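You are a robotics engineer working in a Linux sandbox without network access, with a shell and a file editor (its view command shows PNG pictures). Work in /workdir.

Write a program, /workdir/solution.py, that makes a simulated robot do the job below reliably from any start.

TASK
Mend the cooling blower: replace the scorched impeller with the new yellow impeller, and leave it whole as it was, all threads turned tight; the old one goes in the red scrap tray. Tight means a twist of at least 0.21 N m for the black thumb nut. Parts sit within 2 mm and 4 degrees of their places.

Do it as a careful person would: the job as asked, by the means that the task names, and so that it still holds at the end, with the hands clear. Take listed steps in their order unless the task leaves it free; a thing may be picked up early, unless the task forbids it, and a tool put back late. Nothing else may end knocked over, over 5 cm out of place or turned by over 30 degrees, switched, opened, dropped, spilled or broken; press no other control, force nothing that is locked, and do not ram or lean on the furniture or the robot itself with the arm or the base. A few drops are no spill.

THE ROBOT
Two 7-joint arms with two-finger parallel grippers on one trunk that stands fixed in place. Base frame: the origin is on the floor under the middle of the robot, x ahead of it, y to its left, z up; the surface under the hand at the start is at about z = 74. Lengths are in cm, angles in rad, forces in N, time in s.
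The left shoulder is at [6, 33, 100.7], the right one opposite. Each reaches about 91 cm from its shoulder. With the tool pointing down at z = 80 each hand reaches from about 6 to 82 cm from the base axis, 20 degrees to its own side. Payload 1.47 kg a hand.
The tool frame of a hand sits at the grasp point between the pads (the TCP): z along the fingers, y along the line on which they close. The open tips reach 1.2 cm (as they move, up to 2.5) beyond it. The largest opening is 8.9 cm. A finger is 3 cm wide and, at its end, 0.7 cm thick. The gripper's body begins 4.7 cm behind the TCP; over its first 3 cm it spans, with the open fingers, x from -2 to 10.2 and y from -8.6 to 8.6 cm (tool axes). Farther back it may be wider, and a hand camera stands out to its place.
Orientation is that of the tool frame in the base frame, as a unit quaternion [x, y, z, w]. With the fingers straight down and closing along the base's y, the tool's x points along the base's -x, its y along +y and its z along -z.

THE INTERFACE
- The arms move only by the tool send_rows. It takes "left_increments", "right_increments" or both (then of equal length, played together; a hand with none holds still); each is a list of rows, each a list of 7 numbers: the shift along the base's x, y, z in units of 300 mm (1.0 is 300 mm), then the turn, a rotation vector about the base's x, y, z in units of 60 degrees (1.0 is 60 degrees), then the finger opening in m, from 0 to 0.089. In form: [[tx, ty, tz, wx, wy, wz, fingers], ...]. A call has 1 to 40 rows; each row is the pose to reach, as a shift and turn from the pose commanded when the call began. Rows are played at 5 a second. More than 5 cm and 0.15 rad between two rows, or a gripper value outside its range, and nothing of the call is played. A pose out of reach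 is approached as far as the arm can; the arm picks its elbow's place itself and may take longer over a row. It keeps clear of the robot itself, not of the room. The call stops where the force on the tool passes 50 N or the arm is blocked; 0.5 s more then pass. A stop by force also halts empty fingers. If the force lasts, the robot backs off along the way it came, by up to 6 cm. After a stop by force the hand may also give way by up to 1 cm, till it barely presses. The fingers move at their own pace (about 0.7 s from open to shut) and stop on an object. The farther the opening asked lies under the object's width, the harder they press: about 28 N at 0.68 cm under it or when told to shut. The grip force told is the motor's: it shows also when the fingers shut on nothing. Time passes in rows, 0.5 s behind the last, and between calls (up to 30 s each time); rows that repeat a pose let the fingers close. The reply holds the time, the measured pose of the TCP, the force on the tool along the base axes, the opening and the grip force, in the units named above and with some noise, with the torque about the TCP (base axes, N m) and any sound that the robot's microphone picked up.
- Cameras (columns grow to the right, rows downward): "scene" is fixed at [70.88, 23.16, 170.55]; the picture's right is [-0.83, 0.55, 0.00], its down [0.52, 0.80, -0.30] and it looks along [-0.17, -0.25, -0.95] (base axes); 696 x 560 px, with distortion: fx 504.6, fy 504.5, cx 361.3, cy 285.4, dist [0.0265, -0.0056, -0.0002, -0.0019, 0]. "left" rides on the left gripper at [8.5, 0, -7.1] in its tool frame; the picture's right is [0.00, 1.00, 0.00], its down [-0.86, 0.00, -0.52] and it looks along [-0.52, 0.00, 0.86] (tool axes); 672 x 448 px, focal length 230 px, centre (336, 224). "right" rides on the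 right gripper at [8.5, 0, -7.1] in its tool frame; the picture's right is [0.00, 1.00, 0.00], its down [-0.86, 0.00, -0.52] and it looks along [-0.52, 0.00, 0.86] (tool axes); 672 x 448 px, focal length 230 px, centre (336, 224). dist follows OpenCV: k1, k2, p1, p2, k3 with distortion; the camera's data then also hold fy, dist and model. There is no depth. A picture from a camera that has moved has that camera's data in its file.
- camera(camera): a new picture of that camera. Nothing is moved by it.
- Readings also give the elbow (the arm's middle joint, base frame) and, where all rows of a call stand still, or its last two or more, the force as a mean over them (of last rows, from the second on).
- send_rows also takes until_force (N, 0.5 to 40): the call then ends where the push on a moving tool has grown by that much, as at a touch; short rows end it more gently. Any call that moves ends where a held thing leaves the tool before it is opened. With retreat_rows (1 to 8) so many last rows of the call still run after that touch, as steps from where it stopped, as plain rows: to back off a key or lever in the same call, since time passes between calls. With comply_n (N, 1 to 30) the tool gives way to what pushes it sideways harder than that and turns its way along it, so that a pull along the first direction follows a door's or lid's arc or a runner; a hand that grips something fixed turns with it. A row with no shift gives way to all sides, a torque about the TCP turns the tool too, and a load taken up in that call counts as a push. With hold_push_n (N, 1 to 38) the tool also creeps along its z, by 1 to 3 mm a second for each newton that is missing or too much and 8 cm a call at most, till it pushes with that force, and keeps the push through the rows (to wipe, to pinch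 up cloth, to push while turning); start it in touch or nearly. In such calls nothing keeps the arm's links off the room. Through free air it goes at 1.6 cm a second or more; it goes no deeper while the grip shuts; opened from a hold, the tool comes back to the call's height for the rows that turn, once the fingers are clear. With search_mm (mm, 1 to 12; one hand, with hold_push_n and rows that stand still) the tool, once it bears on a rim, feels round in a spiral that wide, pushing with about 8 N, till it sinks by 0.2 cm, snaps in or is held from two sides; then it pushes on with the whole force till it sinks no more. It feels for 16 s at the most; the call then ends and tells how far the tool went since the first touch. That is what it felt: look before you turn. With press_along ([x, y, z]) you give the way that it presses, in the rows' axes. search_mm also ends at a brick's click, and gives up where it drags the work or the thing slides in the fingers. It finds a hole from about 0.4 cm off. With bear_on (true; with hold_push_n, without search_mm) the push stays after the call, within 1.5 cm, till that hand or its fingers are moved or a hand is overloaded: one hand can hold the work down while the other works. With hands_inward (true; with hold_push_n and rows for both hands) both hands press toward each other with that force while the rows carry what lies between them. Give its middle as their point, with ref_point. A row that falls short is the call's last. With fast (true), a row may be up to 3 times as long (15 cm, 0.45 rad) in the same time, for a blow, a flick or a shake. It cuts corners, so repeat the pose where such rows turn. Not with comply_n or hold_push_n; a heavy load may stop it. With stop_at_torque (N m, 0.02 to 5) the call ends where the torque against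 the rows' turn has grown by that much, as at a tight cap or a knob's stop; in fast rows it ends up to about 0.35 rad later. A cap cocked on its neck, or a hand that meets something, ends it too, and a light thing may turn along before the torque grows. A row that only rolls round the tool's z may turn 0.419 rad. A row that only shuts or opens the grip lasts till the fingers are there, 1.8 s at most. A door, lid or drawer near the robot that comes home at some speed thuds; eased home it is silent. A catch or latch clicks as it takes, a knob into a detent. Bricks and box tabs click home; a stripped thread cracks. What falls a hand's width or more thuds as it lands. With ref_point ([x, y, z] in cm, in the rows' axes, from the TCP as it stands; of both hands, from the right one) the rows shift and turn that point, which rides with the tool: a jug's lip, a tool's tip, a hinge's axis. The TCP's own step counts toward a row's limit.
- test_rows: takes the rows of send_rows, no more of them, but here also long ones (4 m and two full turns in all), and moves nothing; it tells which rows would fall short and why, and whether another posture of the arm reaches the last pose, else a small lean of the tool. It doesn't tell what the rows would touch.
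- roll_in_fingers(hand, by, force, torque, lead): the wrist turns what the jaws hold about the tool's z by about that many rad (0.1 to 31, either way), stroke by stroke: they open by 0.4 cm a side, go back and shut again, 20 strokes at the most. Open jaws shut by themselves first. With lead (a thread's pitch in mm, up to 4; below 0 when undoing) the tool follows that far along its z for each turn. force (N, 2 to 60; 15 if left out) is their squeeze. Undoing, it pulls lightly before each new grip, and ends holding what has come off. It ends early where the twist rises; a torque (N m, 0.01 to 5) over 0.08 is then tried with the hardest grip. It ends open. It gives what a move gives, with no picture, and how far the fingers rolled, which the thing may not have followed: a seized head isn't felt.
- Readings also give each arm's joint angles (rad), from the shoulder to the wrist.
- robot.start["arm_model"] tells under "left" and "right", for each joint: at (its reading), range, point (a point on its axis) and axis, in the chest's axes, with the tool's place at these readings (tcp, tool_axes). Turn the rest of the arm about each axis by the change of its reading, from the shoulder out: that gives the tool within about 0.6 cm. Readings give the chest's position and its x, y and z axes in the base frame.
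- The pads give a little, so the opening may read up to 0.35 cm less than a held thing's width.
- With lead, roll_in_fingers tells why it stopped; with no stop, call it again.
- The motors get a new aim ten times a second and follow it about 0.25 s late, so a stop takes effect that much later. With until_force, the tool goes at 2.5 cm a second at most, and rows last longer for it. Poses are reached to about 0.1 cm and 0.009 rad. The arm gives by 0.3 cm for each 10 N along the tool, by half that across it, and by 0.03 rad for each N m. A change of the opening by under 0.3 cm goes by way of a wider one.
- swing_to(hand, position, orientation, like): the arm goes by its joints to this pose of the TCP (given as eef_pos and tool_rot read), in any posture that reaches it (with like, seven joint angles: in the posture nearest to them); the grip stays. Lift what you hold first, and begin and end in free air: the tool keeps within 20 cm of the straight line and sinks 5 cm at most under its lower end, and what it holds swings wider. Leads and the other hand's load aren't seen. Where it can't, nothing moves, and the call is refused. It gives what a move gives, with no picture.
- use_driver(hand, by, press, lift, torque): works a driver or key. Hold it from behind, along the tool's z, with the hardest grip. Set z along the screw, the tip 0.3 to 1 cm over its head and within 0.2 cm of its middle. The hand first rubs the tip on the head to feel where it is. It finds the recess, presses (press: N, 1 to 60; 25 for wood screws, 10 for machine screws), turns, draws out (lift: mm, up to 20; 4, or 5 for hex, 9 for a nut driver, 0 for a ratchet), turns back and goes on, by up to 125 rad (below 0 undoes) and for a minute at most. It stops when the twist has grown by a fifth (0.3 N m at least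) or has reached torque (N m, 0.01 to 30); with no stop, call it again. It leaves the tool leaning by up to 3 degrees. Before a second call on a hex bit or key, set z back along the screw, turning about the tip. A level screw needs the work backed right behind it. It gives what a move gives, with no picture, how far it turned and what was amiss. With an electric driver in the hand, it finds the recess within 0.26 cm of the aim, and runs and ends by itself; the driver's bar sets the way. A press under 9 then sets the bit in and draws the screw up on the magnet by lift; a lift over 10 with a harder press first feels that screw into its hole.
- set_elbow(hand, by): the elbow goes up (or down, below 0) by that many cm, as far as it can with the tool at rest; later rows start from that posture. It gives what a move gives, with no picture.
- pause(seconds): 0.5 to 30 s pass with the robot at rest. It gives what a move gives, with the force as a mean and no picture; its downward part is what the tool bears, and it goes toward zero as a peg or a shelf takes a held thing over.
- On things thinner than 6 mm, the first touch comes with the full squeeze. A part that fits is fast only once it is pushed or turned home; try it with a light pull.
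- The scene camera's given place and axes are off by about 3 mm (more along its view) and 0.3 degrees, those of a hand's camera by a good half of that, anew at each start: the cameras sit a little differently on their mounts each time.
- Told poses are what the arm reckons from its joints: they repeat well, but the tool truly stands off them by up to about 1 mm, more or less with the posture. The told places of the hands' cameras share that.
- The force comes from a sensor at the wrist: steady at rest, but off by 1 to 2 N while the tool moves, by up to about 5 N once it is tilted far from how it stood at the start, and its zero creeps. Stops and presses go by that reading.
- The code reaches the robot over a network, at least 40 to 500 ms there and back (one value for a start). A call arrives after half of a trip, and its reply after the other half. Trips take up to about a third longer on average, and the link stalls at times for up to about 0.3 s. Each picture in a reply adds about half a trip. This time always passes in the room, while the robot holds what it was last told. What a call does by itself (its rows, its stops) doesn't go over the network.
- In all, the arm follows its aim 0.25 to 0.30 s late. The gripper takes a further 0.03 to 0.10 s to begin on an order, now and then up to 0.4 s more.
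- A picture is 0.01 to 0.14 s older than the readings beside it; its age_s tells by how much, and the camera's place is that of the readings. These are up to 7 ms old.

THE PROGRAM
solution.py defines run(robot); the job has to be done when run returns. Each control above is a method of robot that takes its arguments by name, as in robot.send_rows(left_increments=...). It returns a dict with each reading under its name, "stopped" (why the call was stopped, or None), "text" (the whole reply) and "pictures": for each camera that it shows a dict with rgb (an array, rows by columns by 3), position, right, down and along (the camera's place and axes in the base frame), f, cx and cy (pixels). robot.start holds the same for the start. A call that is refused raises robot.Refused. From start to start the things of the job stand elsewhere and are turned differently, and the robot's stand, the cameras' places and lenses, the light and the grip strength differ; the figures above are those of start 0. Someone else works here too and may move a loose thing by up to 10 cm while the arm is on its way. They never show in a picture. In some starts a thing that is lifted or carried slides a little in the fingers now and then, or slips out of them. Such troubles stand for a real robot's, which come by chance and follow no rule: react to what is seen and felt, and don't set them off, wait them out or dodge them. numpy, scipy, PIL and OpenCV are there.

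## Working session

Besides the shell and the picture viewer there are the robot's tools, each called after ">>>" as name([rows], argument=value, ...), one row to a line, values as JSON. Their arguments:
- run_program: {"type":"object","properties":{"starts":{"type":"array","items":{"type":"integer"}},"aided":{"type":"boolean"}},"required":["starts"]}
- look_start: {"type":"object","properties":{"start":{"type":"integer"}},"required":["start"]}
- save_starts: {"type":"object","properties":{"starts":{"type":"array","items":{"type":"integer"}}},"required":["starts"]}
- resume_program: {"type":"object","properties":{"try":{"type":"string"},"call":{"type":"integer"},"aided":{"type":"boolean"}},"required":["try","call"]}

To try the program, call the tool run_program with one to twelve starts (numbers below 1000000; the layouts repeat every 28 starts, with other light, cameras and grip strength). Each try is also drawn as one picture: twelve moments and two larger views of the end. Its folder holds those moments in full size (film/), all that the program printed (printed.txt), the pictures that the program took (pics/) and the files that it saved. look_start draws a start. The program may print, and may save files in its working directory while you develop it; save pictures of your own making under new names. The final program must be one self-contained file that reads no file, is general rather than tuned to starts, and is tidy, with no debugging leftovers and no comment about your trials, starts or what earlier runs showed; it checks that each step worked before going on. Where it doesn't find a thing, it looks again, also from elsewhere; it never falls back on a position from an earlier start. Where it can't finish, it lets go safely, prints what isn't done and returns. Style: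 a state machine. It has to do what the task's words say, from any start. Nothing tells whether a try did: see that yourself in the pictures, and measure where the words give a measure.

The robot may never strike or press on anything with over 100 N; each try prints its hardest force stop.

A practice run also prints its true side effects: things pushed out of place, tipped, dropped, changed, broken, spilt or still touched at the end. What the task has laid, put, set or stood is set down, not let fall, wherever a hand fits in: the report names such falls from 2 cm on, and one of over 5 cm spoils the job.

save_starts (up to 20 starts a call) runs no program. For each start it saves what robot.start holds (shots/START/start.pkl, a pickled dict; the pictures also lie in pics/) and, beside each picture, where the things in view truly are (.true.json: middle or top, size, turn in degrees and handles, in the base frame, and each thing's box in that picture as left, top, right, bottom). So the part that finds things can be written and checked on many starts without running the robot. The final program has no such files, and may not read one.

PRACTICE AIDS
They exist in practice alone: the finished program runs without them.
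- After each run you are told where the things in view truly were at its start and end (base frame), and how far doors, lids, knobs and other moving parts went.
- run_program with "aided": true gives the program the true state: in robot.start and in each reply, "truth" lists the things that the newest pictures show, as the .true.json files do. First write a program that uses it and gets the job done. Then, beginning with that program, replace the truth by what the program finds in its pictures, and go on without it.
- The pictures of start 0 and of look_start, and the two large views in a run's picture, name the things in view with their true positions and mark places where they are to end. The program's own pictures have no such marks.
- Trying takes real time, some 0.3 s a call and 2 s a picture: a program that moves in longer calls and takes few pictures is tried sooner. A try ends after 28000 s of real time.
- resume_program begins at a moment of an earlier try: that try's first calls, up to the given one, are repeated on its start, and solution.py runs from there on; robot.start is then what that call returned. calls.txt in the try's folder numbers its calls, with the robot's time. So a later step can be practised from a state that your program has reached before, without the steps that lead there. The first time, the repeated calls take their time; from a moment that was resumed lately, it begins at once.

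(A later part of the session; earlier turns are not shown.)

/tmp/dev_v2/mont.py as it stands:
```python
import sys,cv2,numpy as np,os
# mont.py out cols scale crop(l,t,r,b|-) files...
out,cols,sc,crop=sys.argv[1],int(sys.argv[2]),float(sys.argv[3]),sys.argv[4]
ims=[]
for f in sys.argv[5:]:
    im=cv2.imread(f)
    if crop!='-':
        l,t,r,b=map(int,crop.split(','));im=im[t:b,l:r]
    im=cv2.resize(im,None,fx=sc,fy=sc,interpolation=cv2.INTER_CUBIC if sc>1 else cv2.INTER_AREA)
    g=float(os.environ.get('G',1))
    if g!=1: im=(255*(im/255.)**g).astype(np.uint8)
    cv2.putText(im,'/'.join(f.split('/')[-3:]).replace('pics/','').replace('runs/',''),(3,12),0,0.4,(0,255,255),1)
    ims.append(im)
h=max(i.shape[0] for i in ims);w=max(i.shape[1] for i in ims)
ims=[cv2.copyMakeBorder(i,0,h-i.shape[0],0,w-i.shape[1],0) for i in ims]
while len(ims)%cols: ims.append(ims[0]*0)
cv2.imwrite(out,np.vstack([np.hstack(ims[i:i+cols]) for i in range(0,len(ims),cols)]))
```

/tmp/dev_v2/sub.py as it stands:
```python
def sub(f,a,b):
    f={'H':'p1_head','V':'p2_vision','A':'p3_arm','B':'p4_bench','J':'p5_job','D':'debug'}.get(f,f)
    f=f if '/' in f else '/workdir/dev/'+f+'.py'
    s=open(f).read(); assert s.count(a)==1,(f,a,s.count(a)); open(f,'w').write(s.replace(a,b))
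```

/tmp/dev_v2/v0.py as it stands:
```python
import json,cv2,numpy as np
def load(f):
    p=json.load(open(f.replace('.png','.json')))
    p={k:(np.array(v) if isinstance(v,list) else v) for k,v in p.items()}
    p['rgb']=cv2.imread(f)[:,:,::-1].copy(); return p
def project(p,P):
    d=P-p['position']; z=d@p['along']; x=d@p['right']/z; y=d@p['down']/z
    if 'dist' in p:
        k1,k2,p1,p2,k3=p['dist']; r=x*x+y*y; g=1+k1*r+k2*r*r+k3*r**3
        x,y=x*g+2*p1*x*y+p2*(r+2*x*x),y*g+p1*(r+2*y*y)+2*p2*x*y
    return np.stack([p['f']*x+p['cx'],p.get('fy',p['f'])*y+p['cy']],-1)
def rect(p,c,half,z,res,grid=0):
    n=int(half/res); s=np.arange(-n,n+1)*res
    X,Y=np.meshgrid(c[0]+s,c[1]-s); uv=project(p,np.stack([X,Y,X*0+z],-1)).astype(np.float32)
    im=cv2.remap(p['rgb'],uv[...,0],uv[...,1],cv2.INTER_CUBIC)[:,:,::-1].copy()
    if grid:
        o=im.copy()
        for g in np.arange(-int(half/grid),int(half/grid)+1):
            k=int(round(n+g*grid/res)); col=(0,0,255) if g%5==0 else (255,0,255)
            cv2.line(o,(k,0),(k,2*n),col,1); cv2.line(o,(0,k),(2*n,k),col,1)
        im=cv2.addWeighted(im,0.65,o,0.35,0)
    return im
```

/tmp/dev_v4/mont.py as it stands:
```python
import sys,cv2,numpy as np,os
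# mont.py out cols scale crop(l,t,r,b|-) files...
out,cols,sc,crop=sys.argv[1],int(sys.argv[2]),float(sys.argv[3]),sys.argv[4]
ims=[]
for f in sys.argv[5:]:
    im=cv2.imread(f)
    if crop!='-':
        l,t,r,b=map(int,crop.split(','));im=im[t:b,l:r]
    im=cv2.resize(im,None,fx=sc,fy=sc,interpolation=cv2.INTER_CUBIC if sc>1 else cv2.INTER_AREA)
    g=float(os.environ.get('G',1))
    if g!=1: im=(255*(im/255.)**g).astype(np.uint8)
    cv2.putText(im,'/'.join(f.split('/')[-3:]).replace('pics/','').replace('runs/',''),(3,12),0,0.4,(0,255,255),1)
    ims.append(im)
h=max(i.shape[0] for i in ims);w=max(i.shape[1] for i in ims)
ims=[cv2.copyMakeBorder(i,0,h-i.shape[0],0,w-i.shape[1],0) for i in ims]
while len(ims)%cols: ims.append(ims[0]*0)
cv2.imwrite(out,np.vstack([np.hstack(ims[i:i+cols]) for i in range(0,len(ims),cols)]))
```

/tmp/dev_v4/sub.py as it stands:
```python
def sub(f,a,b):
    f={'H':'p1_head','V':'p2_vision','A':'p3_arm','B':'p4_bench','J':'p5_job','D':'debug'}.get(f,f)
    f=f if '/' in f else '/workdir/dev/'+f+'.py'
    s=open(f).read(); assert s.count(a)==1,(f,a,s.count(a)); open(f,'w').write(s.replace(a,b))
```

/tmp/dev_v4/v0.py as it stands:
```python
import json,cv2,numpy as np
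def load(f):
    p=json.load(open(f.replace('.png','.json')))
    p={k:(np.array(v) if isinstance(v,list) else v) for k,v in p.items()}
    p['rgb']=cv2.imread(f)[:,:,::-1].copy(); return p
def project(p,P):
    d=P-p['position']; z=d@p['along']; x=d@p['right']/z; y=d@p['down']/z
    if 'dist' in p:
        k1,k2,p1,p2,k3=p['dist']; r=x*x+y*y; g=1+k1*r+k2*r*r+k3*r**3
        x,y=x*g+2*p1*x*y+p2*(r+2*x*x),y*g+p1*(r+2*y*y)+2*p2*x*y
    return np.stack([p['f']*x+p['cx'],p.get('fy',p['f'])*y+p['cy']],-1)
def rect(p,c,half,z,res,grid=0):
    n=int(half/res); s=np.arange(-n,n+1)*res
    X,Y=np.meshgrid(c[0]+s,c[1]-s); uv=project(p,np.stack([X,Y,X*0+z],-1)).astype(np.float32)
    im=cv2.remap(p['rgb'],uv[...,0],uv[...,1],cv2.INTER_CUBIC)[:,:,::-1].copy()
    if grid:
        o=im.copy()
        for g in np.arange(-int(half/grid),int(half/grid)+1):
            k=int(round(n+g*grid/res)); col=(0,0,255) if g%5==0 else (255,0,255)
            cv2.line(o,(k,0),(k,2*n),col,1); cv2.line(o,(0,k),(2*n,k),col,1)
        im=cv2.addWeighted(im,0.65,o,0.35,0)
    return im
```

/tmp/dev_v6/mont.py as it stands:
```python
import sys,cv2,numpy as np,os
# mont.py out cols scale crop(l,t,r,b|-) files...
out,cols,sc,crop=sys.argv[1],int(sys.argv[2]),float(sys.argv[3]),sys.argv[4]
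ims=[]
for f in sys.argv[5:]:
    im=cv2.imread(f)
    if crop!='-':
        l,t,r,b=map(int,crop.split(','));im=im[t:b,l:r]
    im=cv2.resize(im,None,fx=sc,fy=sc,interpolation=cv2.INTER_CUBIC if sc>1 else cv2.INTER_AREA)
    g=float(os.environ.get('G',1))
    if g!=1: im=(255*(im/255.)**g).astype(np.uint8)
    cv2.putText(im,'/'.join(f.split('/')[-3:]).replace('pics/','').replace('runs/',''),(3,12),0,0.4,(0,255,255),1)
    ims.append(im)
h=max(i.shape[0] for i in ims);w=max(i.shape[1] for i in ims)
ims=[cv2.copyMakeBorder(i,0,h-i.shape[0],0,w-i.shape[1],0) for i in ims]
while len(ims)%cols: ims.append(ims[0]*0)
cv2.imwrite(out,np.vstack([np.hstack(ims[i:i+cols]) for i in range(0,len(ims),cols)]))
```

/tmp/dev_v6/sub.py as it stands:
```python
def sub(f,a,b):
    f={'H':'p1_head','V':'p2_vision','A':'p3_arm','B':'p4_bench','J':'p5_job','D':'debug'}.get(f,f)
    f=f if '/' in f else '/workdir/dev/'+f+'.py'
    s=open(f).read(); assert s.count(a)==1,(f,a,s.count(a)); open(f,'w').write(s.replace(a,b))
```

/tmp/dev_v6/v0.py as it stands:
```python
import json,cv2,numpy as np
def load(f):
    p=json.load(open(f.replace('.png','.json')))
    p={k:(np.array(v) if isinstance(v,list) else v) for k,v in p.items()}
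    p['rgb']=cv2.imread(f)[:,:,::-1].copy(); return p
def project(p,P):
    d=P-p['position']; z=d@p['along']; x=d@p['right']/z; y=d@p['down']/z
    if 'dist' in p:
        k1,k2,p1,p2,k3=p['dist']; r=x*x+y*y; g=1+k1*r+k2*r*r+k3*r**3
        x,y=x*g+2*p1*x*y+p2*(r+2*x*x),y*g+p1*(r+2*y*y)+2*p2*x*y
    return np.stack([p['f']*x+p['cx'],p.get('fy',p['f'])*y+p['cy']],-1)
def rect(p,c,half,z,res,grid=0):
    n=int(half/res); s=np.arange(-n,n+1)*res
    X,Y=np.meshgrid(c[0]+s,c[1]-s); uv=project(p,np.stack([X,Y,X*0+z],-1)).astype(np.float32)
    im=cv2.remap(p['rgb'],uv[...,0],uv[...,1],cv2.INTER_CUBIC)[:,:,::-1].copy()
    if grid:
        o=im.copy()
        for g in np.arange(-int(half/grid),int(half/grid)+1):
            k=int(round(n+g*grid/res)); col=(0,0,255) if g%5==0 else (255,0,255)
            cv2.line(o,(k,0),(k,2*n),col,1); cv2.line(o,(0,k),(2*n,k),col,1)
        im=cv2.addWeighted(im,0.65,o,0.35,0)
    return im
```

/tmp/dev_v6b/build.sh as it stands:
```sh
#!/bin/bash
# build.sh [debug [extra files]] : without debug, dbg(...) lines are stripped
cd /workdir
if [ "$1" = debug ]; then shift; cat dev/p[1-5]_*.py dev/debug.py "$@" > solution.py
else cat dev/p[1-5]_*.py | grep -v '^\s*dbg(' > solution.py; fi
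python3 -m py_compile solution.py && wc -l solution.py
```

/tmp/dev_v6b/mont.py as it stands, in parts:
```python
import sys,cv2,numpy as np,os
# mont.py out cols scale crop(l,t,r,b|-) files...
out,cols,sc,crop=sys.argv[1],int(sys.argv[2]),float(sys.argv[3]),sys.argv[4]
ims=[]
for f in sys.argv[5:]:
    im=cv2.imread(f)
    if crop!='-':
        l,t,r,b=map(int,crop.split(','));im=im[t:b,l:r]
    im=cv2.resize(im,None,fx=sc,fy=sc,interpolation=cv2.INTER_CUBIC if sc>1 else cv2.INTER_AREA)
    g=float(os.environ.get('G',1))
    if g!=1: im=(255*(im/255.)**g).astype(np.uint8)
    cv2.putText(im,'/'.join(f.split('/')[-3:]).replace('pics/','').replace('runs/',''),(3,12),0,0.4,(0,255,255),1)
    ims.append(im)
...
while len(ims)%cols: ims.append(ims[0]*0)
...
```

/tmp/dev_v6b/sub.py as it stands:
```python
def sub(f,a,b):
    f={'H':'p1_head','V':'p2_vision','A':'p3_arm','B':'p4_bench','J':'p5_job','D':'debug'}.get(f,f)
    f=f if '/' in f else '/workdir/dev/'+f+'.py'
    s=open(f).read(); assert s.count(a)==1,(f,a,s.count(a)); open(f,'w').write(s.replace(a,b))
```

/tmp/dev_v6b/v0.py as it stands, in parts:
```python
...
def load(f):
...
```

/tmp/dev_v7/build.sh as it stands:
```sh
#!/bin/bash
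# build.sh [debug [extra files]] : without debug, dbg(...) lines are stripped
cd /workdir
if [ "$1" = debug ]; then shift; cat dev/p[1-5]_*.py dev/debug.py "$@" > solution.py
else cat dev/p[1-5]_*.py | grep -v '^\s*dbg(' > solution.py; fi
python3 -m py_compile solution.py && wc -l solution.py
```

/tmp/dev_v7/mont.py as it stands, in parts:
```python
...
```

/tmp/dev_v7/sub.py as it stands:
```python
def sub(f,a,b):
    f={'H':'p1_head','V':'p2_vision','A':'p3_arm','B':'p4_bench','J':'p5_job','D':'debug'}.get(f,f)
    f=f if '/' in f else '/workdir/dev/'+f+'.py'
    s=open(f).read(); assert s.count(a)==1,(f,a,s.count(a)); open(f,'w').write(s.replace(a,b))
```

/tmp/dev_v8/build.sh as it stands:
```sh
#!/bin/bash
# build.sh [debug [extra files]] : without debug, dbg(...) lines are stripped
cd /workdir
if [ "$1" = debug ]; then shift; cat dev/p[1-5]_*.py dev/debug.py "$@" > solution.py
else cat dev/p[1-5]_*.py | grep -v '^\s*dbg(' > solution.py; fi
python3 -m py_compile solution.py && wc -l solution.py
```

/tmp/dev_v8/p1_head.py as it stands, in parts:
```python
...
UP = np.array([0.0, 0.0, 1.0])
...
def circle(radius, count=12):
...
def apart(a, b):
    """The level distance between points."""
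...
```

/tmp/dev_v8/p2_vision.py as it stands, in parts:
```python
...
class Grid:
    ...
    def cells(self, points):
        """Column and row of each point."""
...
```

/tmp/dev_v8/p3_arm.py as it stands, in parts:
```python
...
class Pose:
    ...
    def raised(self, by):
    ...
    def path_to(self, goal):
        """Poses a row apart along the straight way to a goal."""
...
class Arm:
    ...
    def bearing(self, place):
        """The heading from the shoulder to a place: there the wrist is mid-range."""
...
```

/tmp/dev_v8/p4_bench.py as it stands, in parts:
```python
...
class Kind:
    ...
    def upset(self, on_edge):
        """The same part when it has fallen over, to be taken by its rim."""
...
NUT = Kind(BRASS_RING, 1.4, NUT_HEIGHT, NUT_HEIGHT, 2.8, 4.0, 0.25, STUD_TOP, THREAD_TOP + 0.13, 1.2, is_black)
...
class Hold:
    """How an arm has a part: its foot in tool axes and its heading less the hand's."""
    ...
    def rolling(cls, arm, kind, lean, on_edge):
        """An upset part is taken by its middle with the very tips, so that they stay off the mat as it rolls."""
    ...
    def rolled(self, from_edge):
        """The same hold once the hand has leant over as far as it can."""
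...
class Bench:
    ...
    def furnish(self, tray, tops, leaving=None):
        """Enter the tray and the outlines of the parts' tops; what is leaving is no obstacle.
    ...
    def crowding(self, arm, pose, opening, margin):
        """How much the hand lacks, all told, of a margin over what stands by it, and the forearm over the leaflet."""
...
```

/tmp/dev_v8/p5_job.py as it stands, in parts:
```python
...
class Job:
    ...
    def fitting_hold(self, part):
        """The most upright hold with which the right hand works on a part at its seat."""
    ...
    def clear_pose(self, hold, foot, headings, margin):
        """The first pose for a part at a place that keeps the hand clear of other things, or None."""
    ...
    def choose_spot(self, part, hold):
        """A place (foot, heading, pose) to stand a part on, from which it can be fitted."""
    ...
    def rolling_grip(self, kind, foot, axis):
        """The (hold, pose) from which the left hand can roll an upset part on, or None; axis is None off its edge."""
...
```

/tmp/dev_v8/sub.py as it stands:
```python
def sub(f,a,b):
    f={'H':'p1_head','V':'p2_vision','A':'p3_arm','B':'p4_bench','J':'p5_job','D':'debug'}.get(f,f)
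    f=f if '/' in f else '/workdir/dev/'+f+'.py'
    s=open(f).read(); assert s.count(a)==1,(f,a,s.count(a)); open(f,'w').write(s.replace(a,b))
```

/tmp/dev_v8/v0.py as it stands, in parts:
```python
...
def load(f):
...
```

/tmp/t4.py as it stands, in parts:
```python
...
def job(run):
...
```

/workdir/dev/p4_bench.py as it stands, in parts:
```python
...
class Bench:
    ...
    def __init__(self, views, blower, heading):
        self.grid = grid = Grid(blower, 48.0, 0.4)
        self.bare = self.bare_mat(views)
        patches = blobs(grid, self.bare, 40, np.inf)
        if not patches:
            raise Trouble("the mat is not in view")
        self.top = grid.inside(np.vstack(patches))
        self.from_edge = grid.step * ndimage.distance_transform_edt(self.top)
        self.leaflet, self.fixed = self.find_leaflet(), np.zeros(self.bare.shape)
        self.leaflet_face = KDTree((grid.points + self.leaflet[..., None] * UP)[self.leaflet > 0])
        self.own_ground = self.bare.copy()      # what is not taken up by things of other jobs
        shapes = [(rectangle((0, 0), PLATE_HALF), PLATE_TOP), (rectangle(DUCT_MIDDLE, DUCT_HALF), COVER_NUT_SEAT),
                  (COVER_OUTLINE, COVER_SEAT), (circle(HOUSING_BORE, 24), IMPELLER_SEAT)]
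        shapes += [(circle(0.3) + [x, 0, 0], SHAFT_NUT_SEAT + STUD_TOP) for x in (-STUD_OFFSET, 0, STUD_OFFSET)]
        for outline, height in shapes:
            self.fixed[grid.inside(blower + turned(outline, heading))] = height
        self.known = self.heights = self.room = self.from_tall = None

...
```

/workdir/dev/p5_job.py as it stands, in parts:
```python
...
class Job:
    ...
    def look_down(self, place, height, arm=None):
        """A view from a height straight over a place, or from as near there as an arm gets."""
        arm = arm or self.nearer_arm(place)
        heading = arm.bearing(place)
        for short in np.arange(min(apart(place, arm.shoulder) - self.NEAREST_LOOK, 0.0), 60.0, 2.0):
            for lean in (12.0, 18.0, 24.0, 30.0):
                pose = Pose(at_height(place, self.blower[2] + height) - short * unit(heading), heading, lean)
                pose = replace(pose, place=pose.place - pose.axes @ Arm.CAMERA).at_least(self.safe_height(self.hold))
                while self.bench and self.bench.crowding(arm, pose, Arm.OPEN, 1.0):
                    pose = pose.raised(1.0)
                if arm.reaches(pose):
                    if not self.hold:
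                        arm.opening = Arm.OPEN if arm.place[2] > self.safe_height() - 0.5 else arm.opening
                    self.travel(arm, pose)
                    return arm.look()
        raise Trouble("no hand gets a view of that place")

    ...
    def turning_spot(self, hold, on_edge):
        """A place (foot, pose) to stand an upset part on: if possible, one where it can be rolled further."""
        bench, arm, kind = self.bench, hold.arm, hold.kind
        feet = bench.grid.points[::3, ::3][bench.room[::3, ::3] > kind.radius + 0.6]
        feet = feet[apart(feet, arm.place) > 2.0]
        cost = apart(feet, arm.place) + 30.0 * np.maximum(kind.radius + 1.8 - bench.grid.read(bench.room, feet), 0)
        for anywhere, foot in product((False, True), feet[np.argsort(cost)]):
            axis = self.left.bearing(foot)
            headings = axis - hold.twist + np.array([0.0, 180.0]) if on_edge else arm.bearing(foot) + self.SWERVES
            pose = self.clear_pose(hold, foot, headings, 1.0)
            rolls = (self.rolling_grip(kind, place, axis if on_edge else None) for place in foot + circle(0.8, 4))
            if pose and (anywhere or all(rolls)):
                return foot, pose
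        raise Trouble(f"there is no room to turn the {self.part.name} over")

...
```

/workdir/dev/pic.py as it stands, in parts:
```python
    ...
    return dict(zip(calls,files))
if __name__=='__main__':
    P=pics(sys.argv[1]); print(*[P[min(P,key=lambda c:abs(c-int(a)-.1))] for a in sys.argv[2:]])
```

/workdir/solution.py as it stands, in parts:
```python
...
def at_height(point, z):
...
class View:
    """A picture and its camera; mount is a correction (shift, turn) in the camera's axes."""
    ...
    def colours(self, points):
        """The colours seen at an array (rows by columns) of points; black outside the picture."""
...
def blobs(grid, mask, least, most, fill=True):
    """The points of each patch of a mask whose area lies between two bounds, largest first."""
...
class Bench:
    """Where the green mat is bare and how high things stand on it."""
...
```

```bash
cd /workdir; ls runs/029_start214/pics/*.png | tail -45 | xargs -n1 basename | tr '\n' ' '; sed -n '425,560p' runs/029_start214/calls.txt | awk '{printf "%s:%s:%s ", $1,$2,substr($4,1,4)}'
```

```text
279_right.png 281_right.png 282_scene.png 296_right.png 303_right.png 305_right.png 306_scene.png 308_right.png 311_right.png 318_right.png 323_right.png 342_right.png 345_right.png 350_right.png 355_right.png 430_right.png 433_right.png 437_right.png 442_right.png 463_right.png 466_right.png 474_right.png 480_right.png 482_right.png 485_right.png 487_right.png 505_right.png 507_right.png 510_right.png 525_right.png 527_right.png 528_scene.png 530_right.png 532_right.png 534_right.png 536_right.png 554_right.png 556_right.png 558_right.png 587_right.png 591_right.png 596_right.png 600_right.png 606_right.png 610_right.png 425:754.6:send 426:757.9:send 427:759.0:send 428:759.1:came 429:760.0:send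 430:761.4:send 431:763.7:send 432:765.7:send 433:769.1:send 434:769.3:came 435:772.5:send 436:772.6:came 437:778.5:send 438:778.6:came 439:783.9:send 440:784.0:came 441:787.6:send 442:791.3:send 443:795.1:send 444:796.4:send 445:797.2:send 446:798.7:send 447:801.1:send 448:813.5:send 449:817.3:send 450:821.2:send 451:823.9:send 452:825.0:send 453:827.2:send 454:840.3:send 455:846.8:send 456:859.7:send 457:859.9:came 458:863.1:send 459:863.2:came 460:869.0:send 461:869.2:came 462:880.6:send 463:885.3:send 464:886.5:send 465:905.1:send 466:907.5:send 467:911.1:send 468:915.0:send 469:916.2:send 470:917.5:send 471:919.9:send 472:933.8:send 473:944.4:send 474:952.1:send 475:952.3:came 476:961.6:send 477:961.7:came 478:961.9:came 479:972.1:send 480:972.2:came 481:975.5:send 482:975.6:came 483:981.5:send 484:981.6:came 485:984.5:send 486:984.7:came 487:988.2:send 488:992.1:send 489:996.0:send 490:997.0:send 491:997.9:send 492:999.3:send 493:1001.6:send 494:1006.3:send 495:1010.2:send 496:1014.0:send 497:1016.5:send 498:1017.5:send 499:1019.8:send 500:1032.8:send 501:1039.4:send 502:1052.5:send 503:1052.6:came 504:1055.8:send 505:1056.0:came 506:1061.8:send 507:1062.0:came 508:1073.3:send 509:1078.0:send 510:1078.9:send 511:1097.4:send 512:1099.7:send 513:1103.3:send 514:1107.2:send 515:1108.2:send 516:1109.1:send 517:1110.5:send 518:1112.8:send 519:1114.7:send 520:1135.4:send 521:1136.9:set_ 522:1138.0:send 523:1141.8:send 524:1145.7:send 525:1148.1:send 526:1149.1:send 527:1151.4:send 528:1169.4:send 529:1170.7:set_ 530:1171.7:send 531:1191.5:send 532:1201.0:send 533:1201.1:came 534:1203.0:send 535:1208.1:send 536:1214.3:send 537:1214.5:came 538:1220.1:send 539:1229.0:send 540:1230.3:send 541:1234.5:send 542:1234.6:came 543:1236.5:send 544:1241.6:send 545:1247.9:send 546:1248.0:came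 547:1253.7:send 548:1262.6:send 549:1263.9:send 550:1268.0:send 551:1268.2:came 552:1270.1:send 553:1275.2:send 554:1281.4:send 555:1281.6:came 556:1287.2:send 557:1296.2:send 558:1297.5:send 559:1298.7:send 560:1299.9:send 
```

View /workdir/runs/029_start214/film.png

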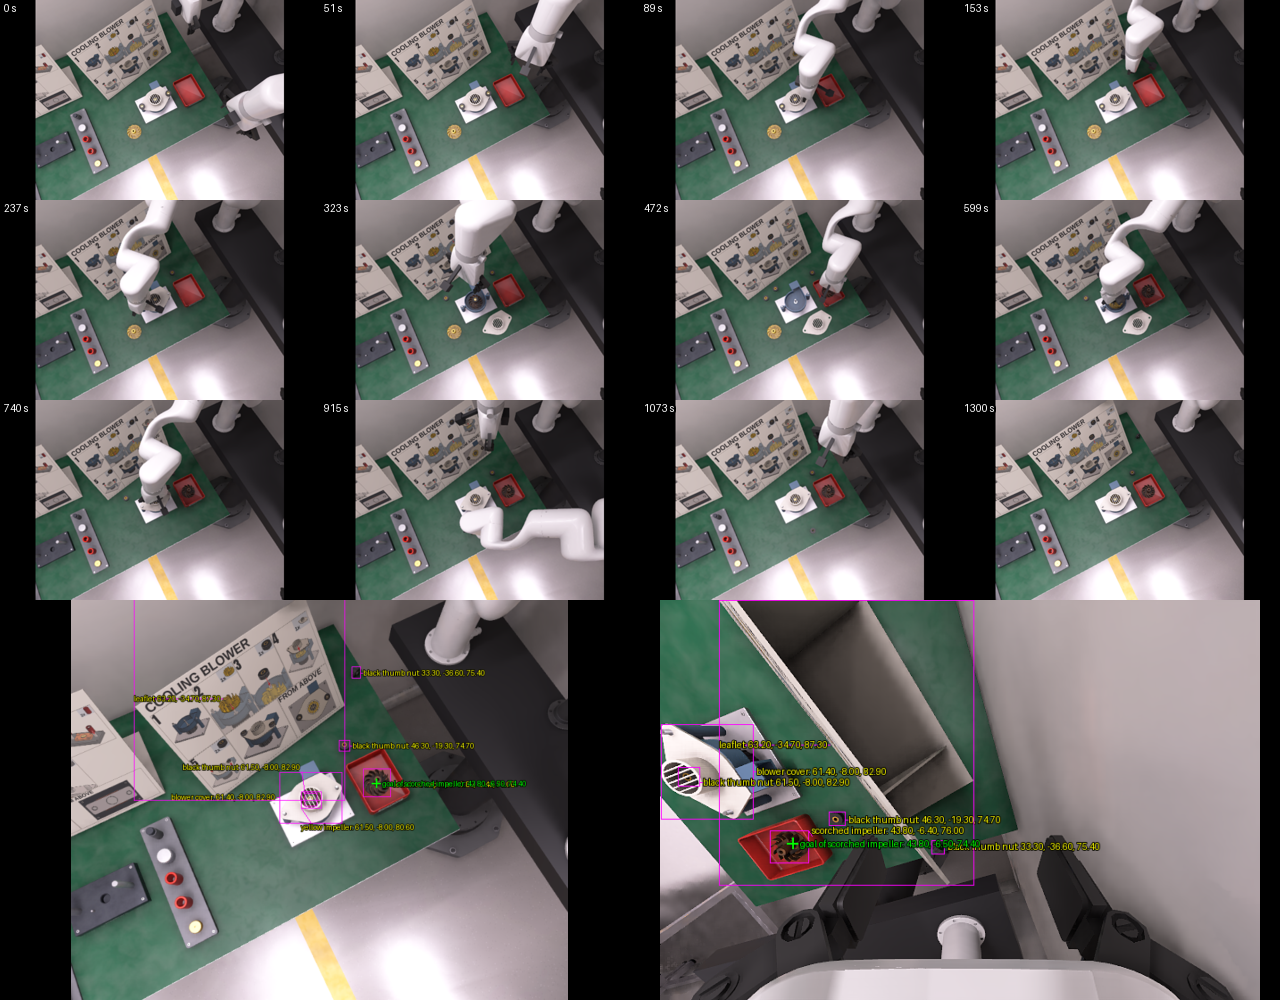

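```bash
cd /workdir/runs/029_start214/pics && python3 /workdir/dev/mont.py /tmp/m.png 4 0.72 - 480_right.png 482_right.png 505_right.png 507_right.png 528_scene.png 530_right.png 536_right.png 554_right.png 556_right.png 587_right.png 591_right.png 596_right.png; for f in 480 505 530 536 554 587 591; do python3 -c "
import json;p=json.load(open('${f}_right.json'));print($f,[round(x,1) for x in p['position']])"; done
```

```text
480 [71.7, -14.5, 98.1]
505 [60.2, 7.6, 98.0]
530 [60.3, 7.5, 98.0]
536 [69.1, 3.4, 98.0]
554 [60.2, 7.7, 98.1]
587 [57.5, -40.0, 109.2]
591 [57.7, -27.5, 98.1]
```

View /tmp/m.png

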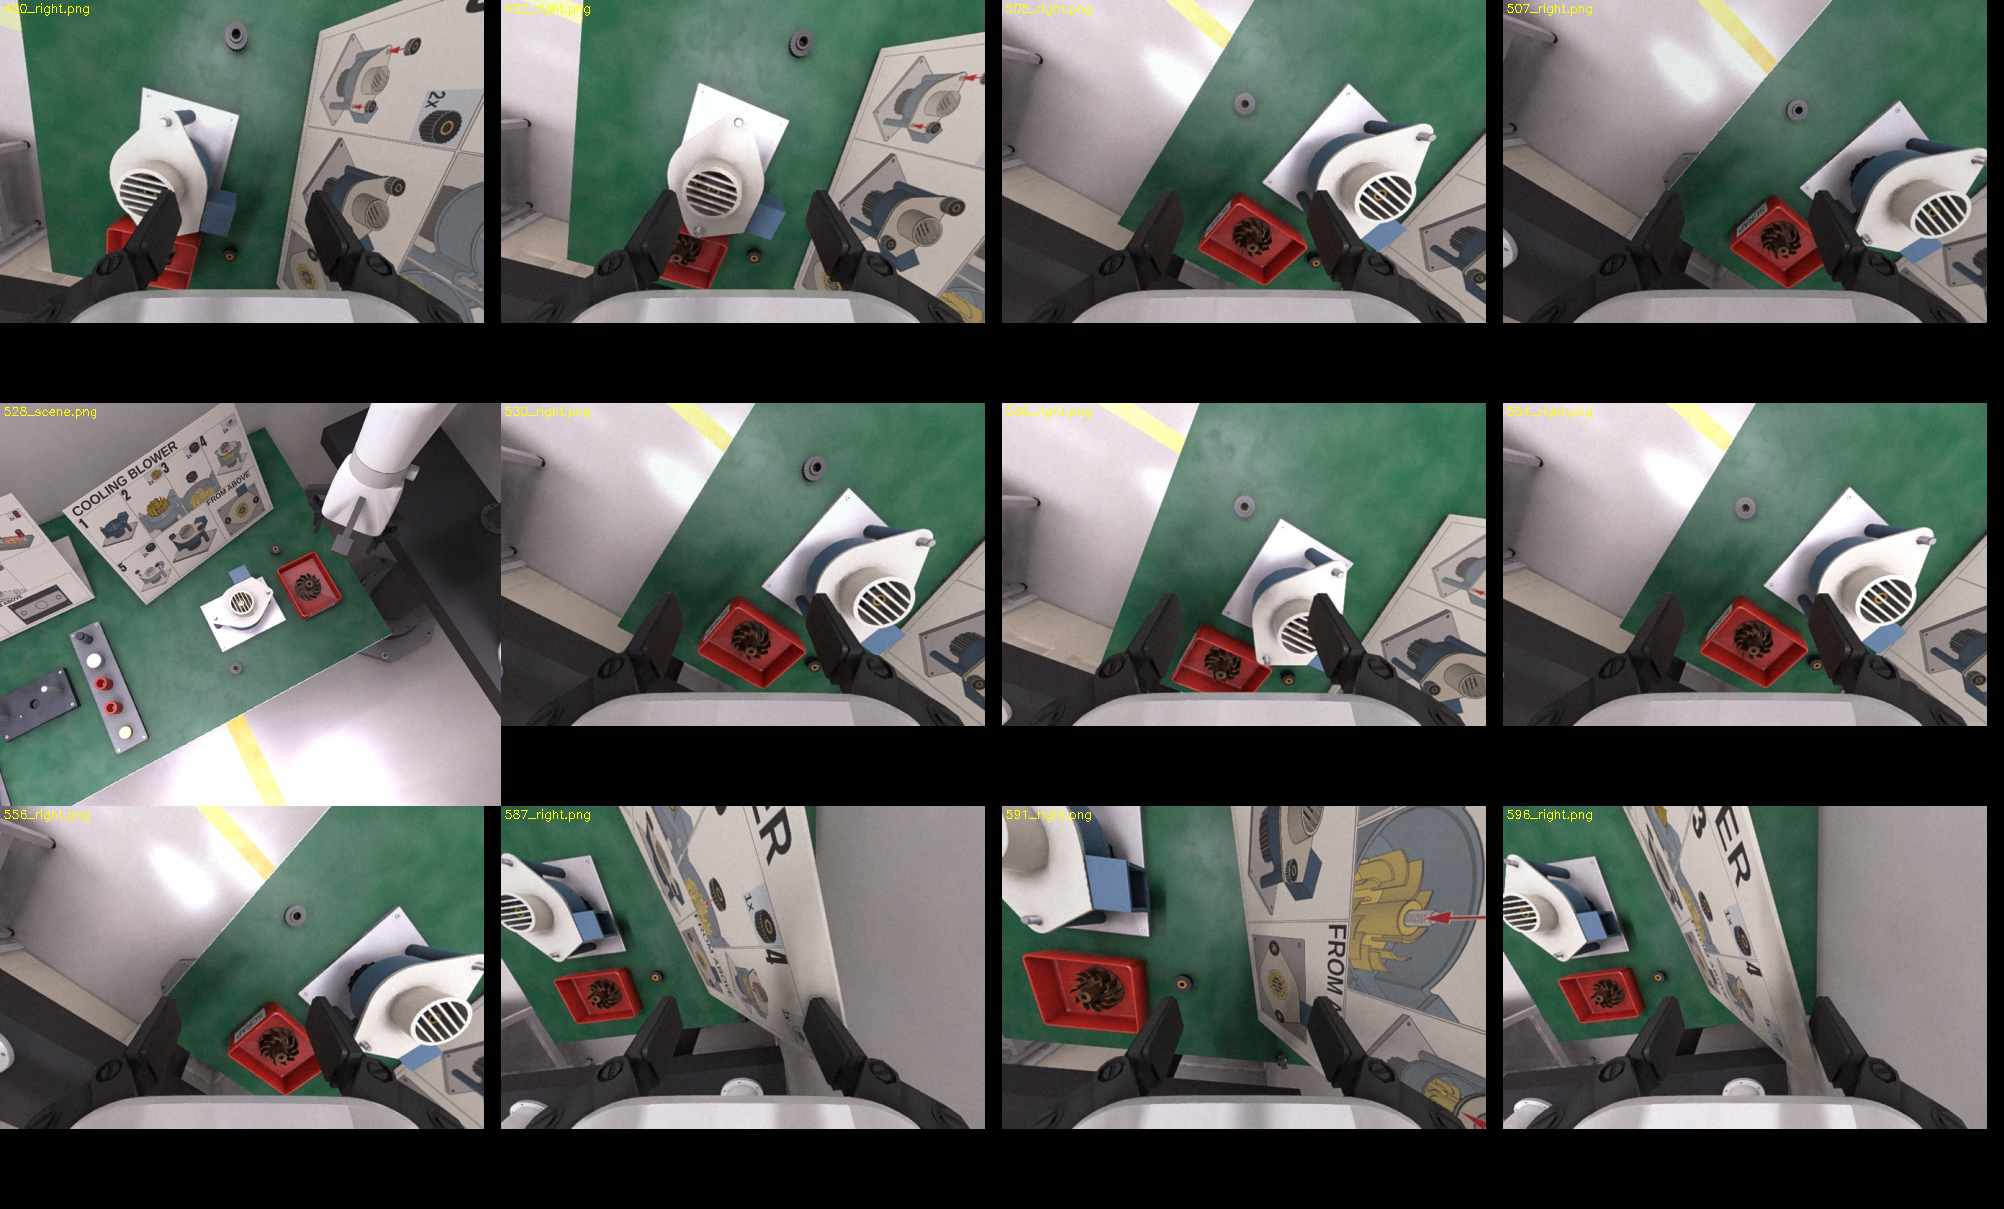

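```bash
cd /workdir && cat /tmp/t5.py | head -20; cat > /tmp/u6.py <<'E'
import sys,time; sys.path.insert(0,'/tmp')
from t4 import *
import glob
runs={}
for d in sorted(glob.glob('runs/01[024]_*')+glob.glob('runs/02[026]_*')): runs[int(d.split('start')[1])%28]=d.split('/')[1]
ims=[]
for lay in sorted(runs):
    j,_=job(runs[lay]); j.action='remove'
    for p in (j.near_nut,)+((j.cover,) if len(sys.argv)>1 else ()):
        j.part=p; p.foot,p.heading,_=j.choose_spot(p,j.fitting_hold(p)); p.fitted=False
    j.part=j.far_nut; j.far_nut.fitted=False
    j.furnish(j.part); b=j.bench; kind=NUT.upset(False)
    hold=Hold.rolling(j.left,kind,-19.,False).rolled(False)
    im=cv2.cvtColor((np.clip(b.heights[...,0]*8+40*(b.heights[...,0]>0)+30*b.top,0,255)).astype(np.uint8),cv2.COLOR_GRAY2BGR)
    feet=b.grid.points[::3,::3][b.room[::3,::3]>kind.radius+.6]
    for f in feet:
        ax=j.left.bearing(f)
        a=j.clear_pose(hold,f,[ax],1.0) is not None
        r=all(j.rolling_grip(kind,f+o,ax) for o in circle(.8,4))
        if a or r: cv2.circle(im,tuple(map(int,b.grid.cells(f))),1,(0,255,0) if a and r else (0,0,255) if a else (255,120,0),-1)
    im=im[::-1][50:215,25:235].copy(); cv2.putText(im,str(lay),(2,12),0,.45,(0,255,255)); ims.append(im)
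while len(ims)%7: ims.append(ims[0]*0)
cv2.imwrite('/tmp/m.png',np.vstack([np.hstack(ims[i:i+7]) for i in range(0,len(ims),7)]))
E
python3 /tmp/u6.py
```

```text
import sys; sys.path.insert(0,'/tmp')
from t4 import *
import glob,solution
solution.dbg=lambda *a:None
runs={}
for d in sorted(glob.glob('runs/01[0-9]_start*')):
    r=d.split('/')[1]; runs[int(r.split('start')[1])%28]=r
ims=[]
for s,r in sorted(runs.items()):
    try: j,trays=job(r)
    except Exception as e: print(s,r,'no',repr(e)); continue
    j.action='remove'; out=[]; t=time.time()
    for p in (j.near_nut,j.far_nut,j.cover,j.shaft_nut):
        j.part=p; h=j.fitting_hold(p)
        foot,hd,pose=j.choose_spot(p,h); ft=j.bench.grid.read(j.bench.from_tall,foot); fe=j.bench.grid.read(j.bench.from_edge,foot)
        p.foot,p.heading,p.fitted=foot,hd,False
        out.append(f"{(foot-j.blower)[:2].round(0)} t{ft:.0f} e{fe:.0f}")
    j.furnish(); H=j.bench.heights[...,0].copy()
    j.action='fit'; g=[]
    for p in (j.new,j.shaft_nut,j.cover,j.far_nut,j.near_nut):
```

View /tmp/m.png

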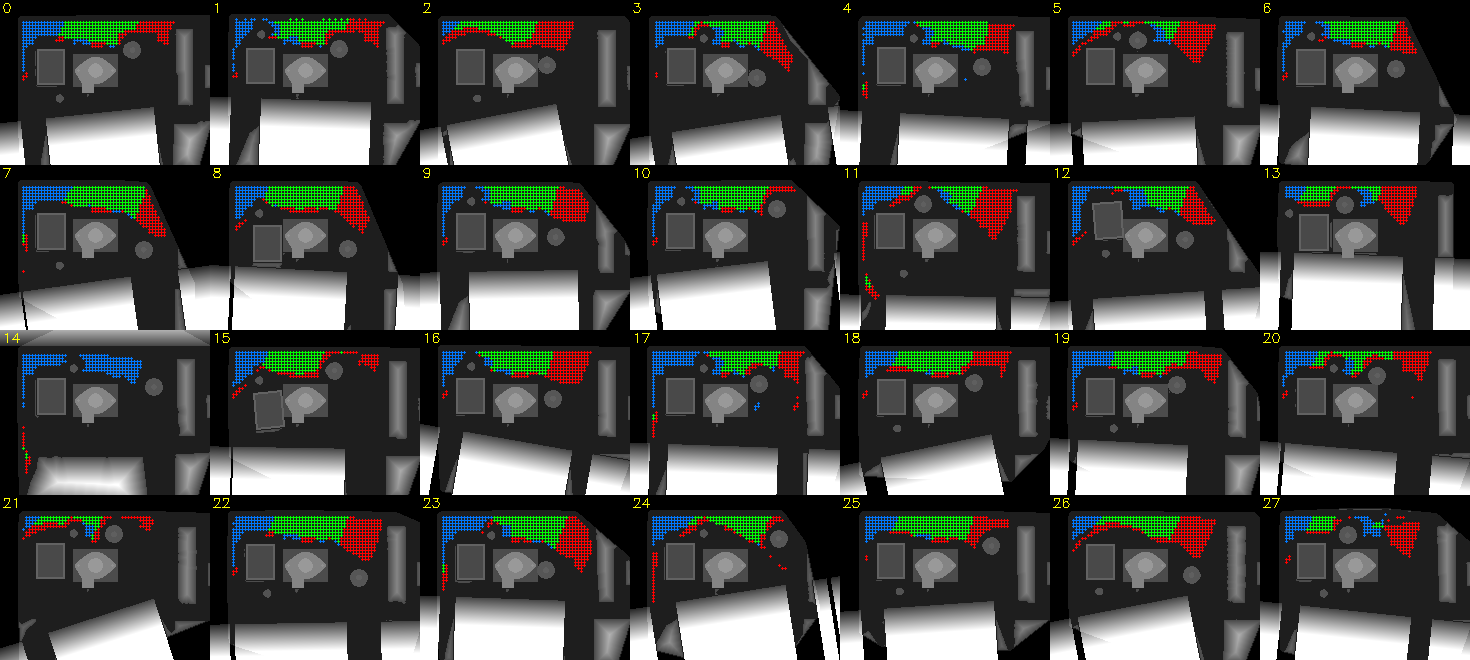

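```bash
cd /workdir && cat > /tmp/u7.py <<'E'
import sys,time,glob,json,pickle; sys.path.insert(0,'/workdir/dev'); sys.path.insert(0,'/workdir')
from solution import *
from v0 import load
def first_survey(d):
    F=sorted((f for f in glob.glob(d+'/pics/*.png') if '/000_' not in f),key=lambda f:int(f.split('/')[-1].split('_')[0]))
    ks=[i for i,f in enumerate(F) if 'scene' in f and i>5]
    s=int(d.split('start')[1])%28
    T=[t for f in glob.glob(f'/workdir/shots/{s}/pics/*.true.json') for t in (lambda x:x if isinstance(x,list) else x['things'])(json.load(open(f)))]
    bl=at_height([t for t in T if t['name']=='blower cover'][0]['centre'],74)
    return [View(load(f)) for f in F[ks[0]-2:ks[0]+1]],bl
def all_runs():
    R={}
    for d in sorted(glob.glob('/workdir/runs/01[0-4]_*')+glob.glob('/workdir/runs/02[0-35-69]_*')+glob.glob('/workdir/runs/03*')): R[int(d.split('start')[1])]=d
    return R
if __name__=='__main__':
    ims=[]
    for s,d in sorted(all_runs().items()):
        try: V,bl=first_survey(d)
        except Exception as e: print(s,repr(e)); continue
        b=Bench(V,bl,0.)
        P=b.grid.points-bl
        ly=P[b.leaflet>0][:,1].mean(); tp=P[b.top]
        bad=ly>0 or tp[:,1].max()>24 or tp[:,0].min()<-33.5
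        if bad:
            print(s,d[-12:],'leaflet y',round(ly),'top',tp.min(0)[:2].round(),tp.max(0)[:2].round())
            im=np.dstack([b.top*90,b.bare*200,b.leaflet*9]).astype(np.uint8)[::-1].copy(); cv2.putText(im,str(s),(2,12),0,.45,(0,255,255)); ims.append(im)
    print(len(all_runs()))
    if ims:
        while len(ims)%6: ims.append(ims[0]*0)
        cv2.imwrite('/tmp/m.png',np.vstack([np.hstack(ims[i:i+6]) for i in range(0,len(ims),6)]))
E
python3 /tmp/u7.py
```

```text
12 IndexError('list index out of range')
126 026_start126 leaflet y 35 top [-31. -47.] [47. 41.]
214 029_start214 leaflet y 35 top [-31. -46.] [47. 44.]
90
```

View /tmp/m.png

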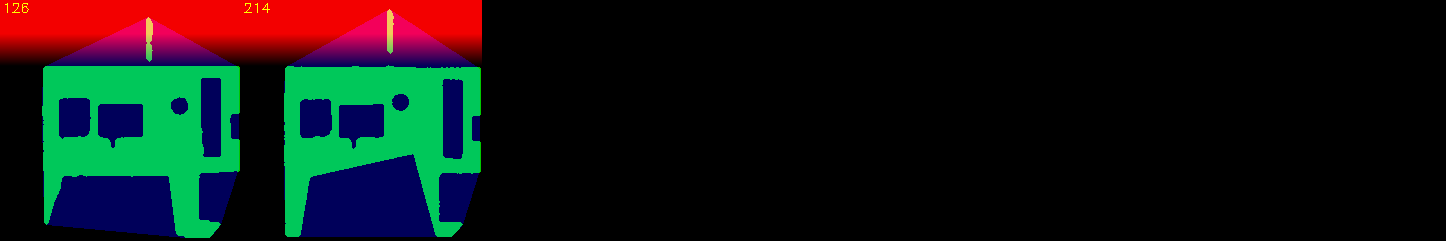

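```bash
cd /workdir && cat > /tmp/u8.py <<'E'
import sys; sys.path.insert(0,'/tmp')
from u7 import *
import solution
old=solution.is_green
def new(rgb):
    r, g, b = np.moveaxis(rgb, -1, 0)
    return (2 * g - r - b > 0.045 * (r + g + b + 30)) & (g > r) & (g > 0.98 * b) & (r - b < 30)
rows=[]
for s,d in sorted(all_runs().items()):
    try: V,bl=first_survey(d)
    except Exception as e: continue
    solution.is_green=old; a=Bench(V,bl,0.)
    solution.is_green=new; b=Bench(V,bl,0.)
    P=b.grid.points-bl; tab=(P[...,1]<22)&(P[...,0]>-31)
    rb=[];off=[]
    for v in V:
        c=cv2.blur(v.colours(a.grid.points),(2,2)); m=ndimage.binary_erosion(old(c),iterations=2)
        rb.append(np.percentile((c[...,0]-c[...,2])[m&tab],99.5))
        if (m&~tab).sum()>5: off.append(np.median(c[m&~tab],0).round())
    sizes=[round(len(p)*.16) for p in blobs(b.grid,b.bare,5,np.inf)]
    rows.append(max(rb))
    if off or len(sizes)>1 or (a.bare&~b.bare&tab).sum()>20 or max(rb)>12: print(s,np.round(rb),off,sizes,'lost',(a.bare&~b.bare&tab).sum(),'leaflet y',round(P[b.leaflet>0][:,1].mean()))
print(np.sort(rows).round()[[0,10,45,80,-2,-1]])
E
python3 /tmp/u8.py
```

```text
1 [ -7.  -7. -12.] [] [3144, 7] lost 5 leaflet y -30
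3 [-11. -10.  -6.] [array([238., 246., 180.], dtype=float32)] [3129, 9] lost 4 leaflet y -35
4 [-6. -5. -1.] [] [3472, 22, 18, 5] lost 5 leaflet y -33
6 [12. 11. -6.] [] [2502, 20, 6] lost 7 leaflet y -32
7 [-13. -13. -13.] [array([254., 254., 188.], dtype=float32)] [3248] lost 10 leaflet y -34
8 [ 8.  8. -9.] [array([55., 87., 65.], dtype=float32)] [2672] lost 15 leaflet y -30
9 [-2. -3. -9.] [] [2859, 11] lost 12 leaflet y -31
10 [ -1.  -2. -11.] [array([231., 235., 172.], dtype=float32)] [3206, 7] lost 12 leaflet y -31
13 [-8. -8. -6.] [array([235., 238., 181.], dtype=float32)] [2450, 9] lost 0 leaflet y -28
24 [-9. -7. -7.] [] [2658, 71] lost 7 leaflet y -31
25 [14. 12.  5.] [] [3148, 28] lost 10 leaflet y -32
26 [1. 2. 0.] [] [3337, 8] lost 26 leaflet y -33
28 [-9. -8. -7.] [] [3473, 15] lost 5 leaflet y -34
29 [-14. -12. -12.] [] [2940, 5] lost 5 leaflet y -30
33 [-1. -1. -8.] [] [3475, 14] lost 0 leaflet y -34
41 [ -9. -10.  -2.] [] [2416, 36, 8] lost 0 leaflet y -28
101 [-13. -12. -18.] [] [3236] lost 25 leaflet y -33
102 [-4. -4. -8.] [] [3231, 11] lost 19 leaflet y -34
104 [ 6.  6. 13.] [] [3661] lost 3 leaflet y -34
109 [ 5.  3. -2.] [] [3187, 23, 5] lost 13 leaflet y -32
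113 [-7. -6. -4.] [] [2604, 7] lost 1 leaflet y -30
114 [-4. -3. -4.] [] [3398, 87] lost 0 leaflet y -34
116 [6. 5. 2.] [] [3508, 17] lost 12 leaflet y -33
117 [-11. -13. -12.] [] [3472, 12] lost 1 leaflet y -34
118 [ -3.  -3. -13.] [] [2617, 16] lost 3 leaflet y -32
121 [-4. -3.  2.] [] [3151, 20, 7] lost 3 leaflet y -31
125 [ -9. -11.  -2.] [array([209., 211., 165.], dtype=float32)] [1940, 8] lost 3 leaflet y -28
126 [-6. -5.  6.] [array([208., 214., 167.], dtype=float32)] [3792] lost 5 leaflet y -35
130 [-14. -12.  -6.] [] [3344, 20] lost 5 leaflet y -34
136 [-14. -15.  -8.] [] [2238, 19] lost 25 leaflet y -30
150 [-8. -3. -3.] [array([216., 223., 149.], dtype=float32)] [3437] lost 25 leaflet y -31
159 [-11. -10.  -5.] [array([237., 241., 187.], dtype=float32)] [3478] lost 4 leaflet y -32
166 [5. 4. 0.] [] [3319, 27] lost 15 leaflet y -33
174 [11. 10.  5.] [] [3354, 58] lost 6 leaflet y -31
177 [-1. -0. -6.] [] [2811, 9] lost 5 leaflet y -31
200 [13. 11. 11.] [] [3563, 11] lost 12 leaflet y -33
201 [-14. -11. -10.] [array([37., 67., 53.], dtype=float32)] [3618] lost 1 leaflet y -34
202 [-10.  -7.  -7.] [] [3388, 24] lost 10 leaflet y -32
205 [-12. -12. -11.] [] [2837, 8] lost 8 leaflet y -31
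209 [ 0.  1. -4.] [] [2451, 60, 9] lost 14 leaflet y -28
210 [-1. -0. -9.] [array([40., 71., 53.], dtype=float32)] [3354, 50, 27] lost 20 leaflet y -36
214 [-10.  -9. -10.] [array([251., 254., 207.], dtype=float32)] [3530] lost 15 leaflet y -34
221 [-1. -1. -2.] [] [3116, 42, 26] lost 5 leaflet y -32
[-13. -10.  -3.   8.  13.  14.]
```

```bash
cd /workdir && cat > /tmp/e5.py <<'E'
import sys; sys.path.insert(0,'/workdir/dev')
from sub import sub
sub('V','& (g > r) & (g > 0.98 * b)','& (g > r) & (g > 0.98 * b) & (r < b + 30)')
sub('B','blobs(grid, self.bare, 40, np.inf)','blobs(grid, self.bare, 300, np.inf)')
sub('J','''                while self.bench and self.bench.crowding(arm, pose, Arm.OPEN, 1.0):
                    pose = pose.raised(1.0)
''','''                for pose in [pose] + pose.path_to(replace(pose, place=self.blower + 40.0 * UP)):
                    if not (self.bench and self.bench.crowding(arm, pose, Arm.OPEN, 1.0)):
                        break
''')
sub('J','''        feet = feet[apart(feet, arm.place) > 2.0]
''','''        feet = feet[(apart(feet, arm.place) > 2.0) & (apart(feet, self.right.shoulder) > self.NEAREST_GRIP)]
''')
E
python3 /tmp/e5.py; cd runs/029_start213/pics; ls *.png | tr '\n' ' ' | tail -c 520
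```

```text
g 226_scene.png 297_right.png 299_right.png 300_scene.png 312_right.png 319_right.png 321_right.png 322_scene.png 324_right.png 327_right.png 336_right.png 338_right.png 339_scene.png 341_right.png 343_right.png 346_right.png 355_right.png 360_right.png 380_right.png 383_right.png 387_right.png 395_right.png 471_right.png 474_right.png 477_right.png 483_right.png 501_right.png 504_right.png 508_right.png 513_right.png 586_right.png 589_right.png 597_right.png 602_right.png 680_right.png 682_right.png 683_scene.png 
```

```bash
cd /workdir/runs/029_start213/pics && python3 /workdir/dev/mont.py /tmp/m.png 3 0.8 - 324_right.png 327_right.png 341_right.png
```

```text
(no output)
```

View /tmp/m.png

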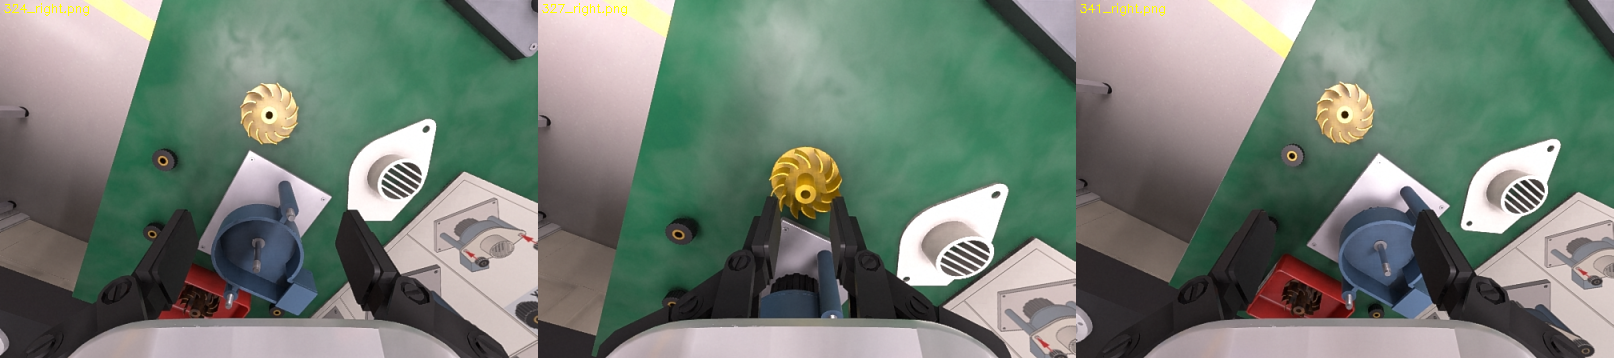

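```bash
cd /workdir && dev/build.sh && python3 dev/lint.py; dev/build.sh debug
```

```text
1679 solution.py
undefined top self
undefined top foot
1723 solution.py
```

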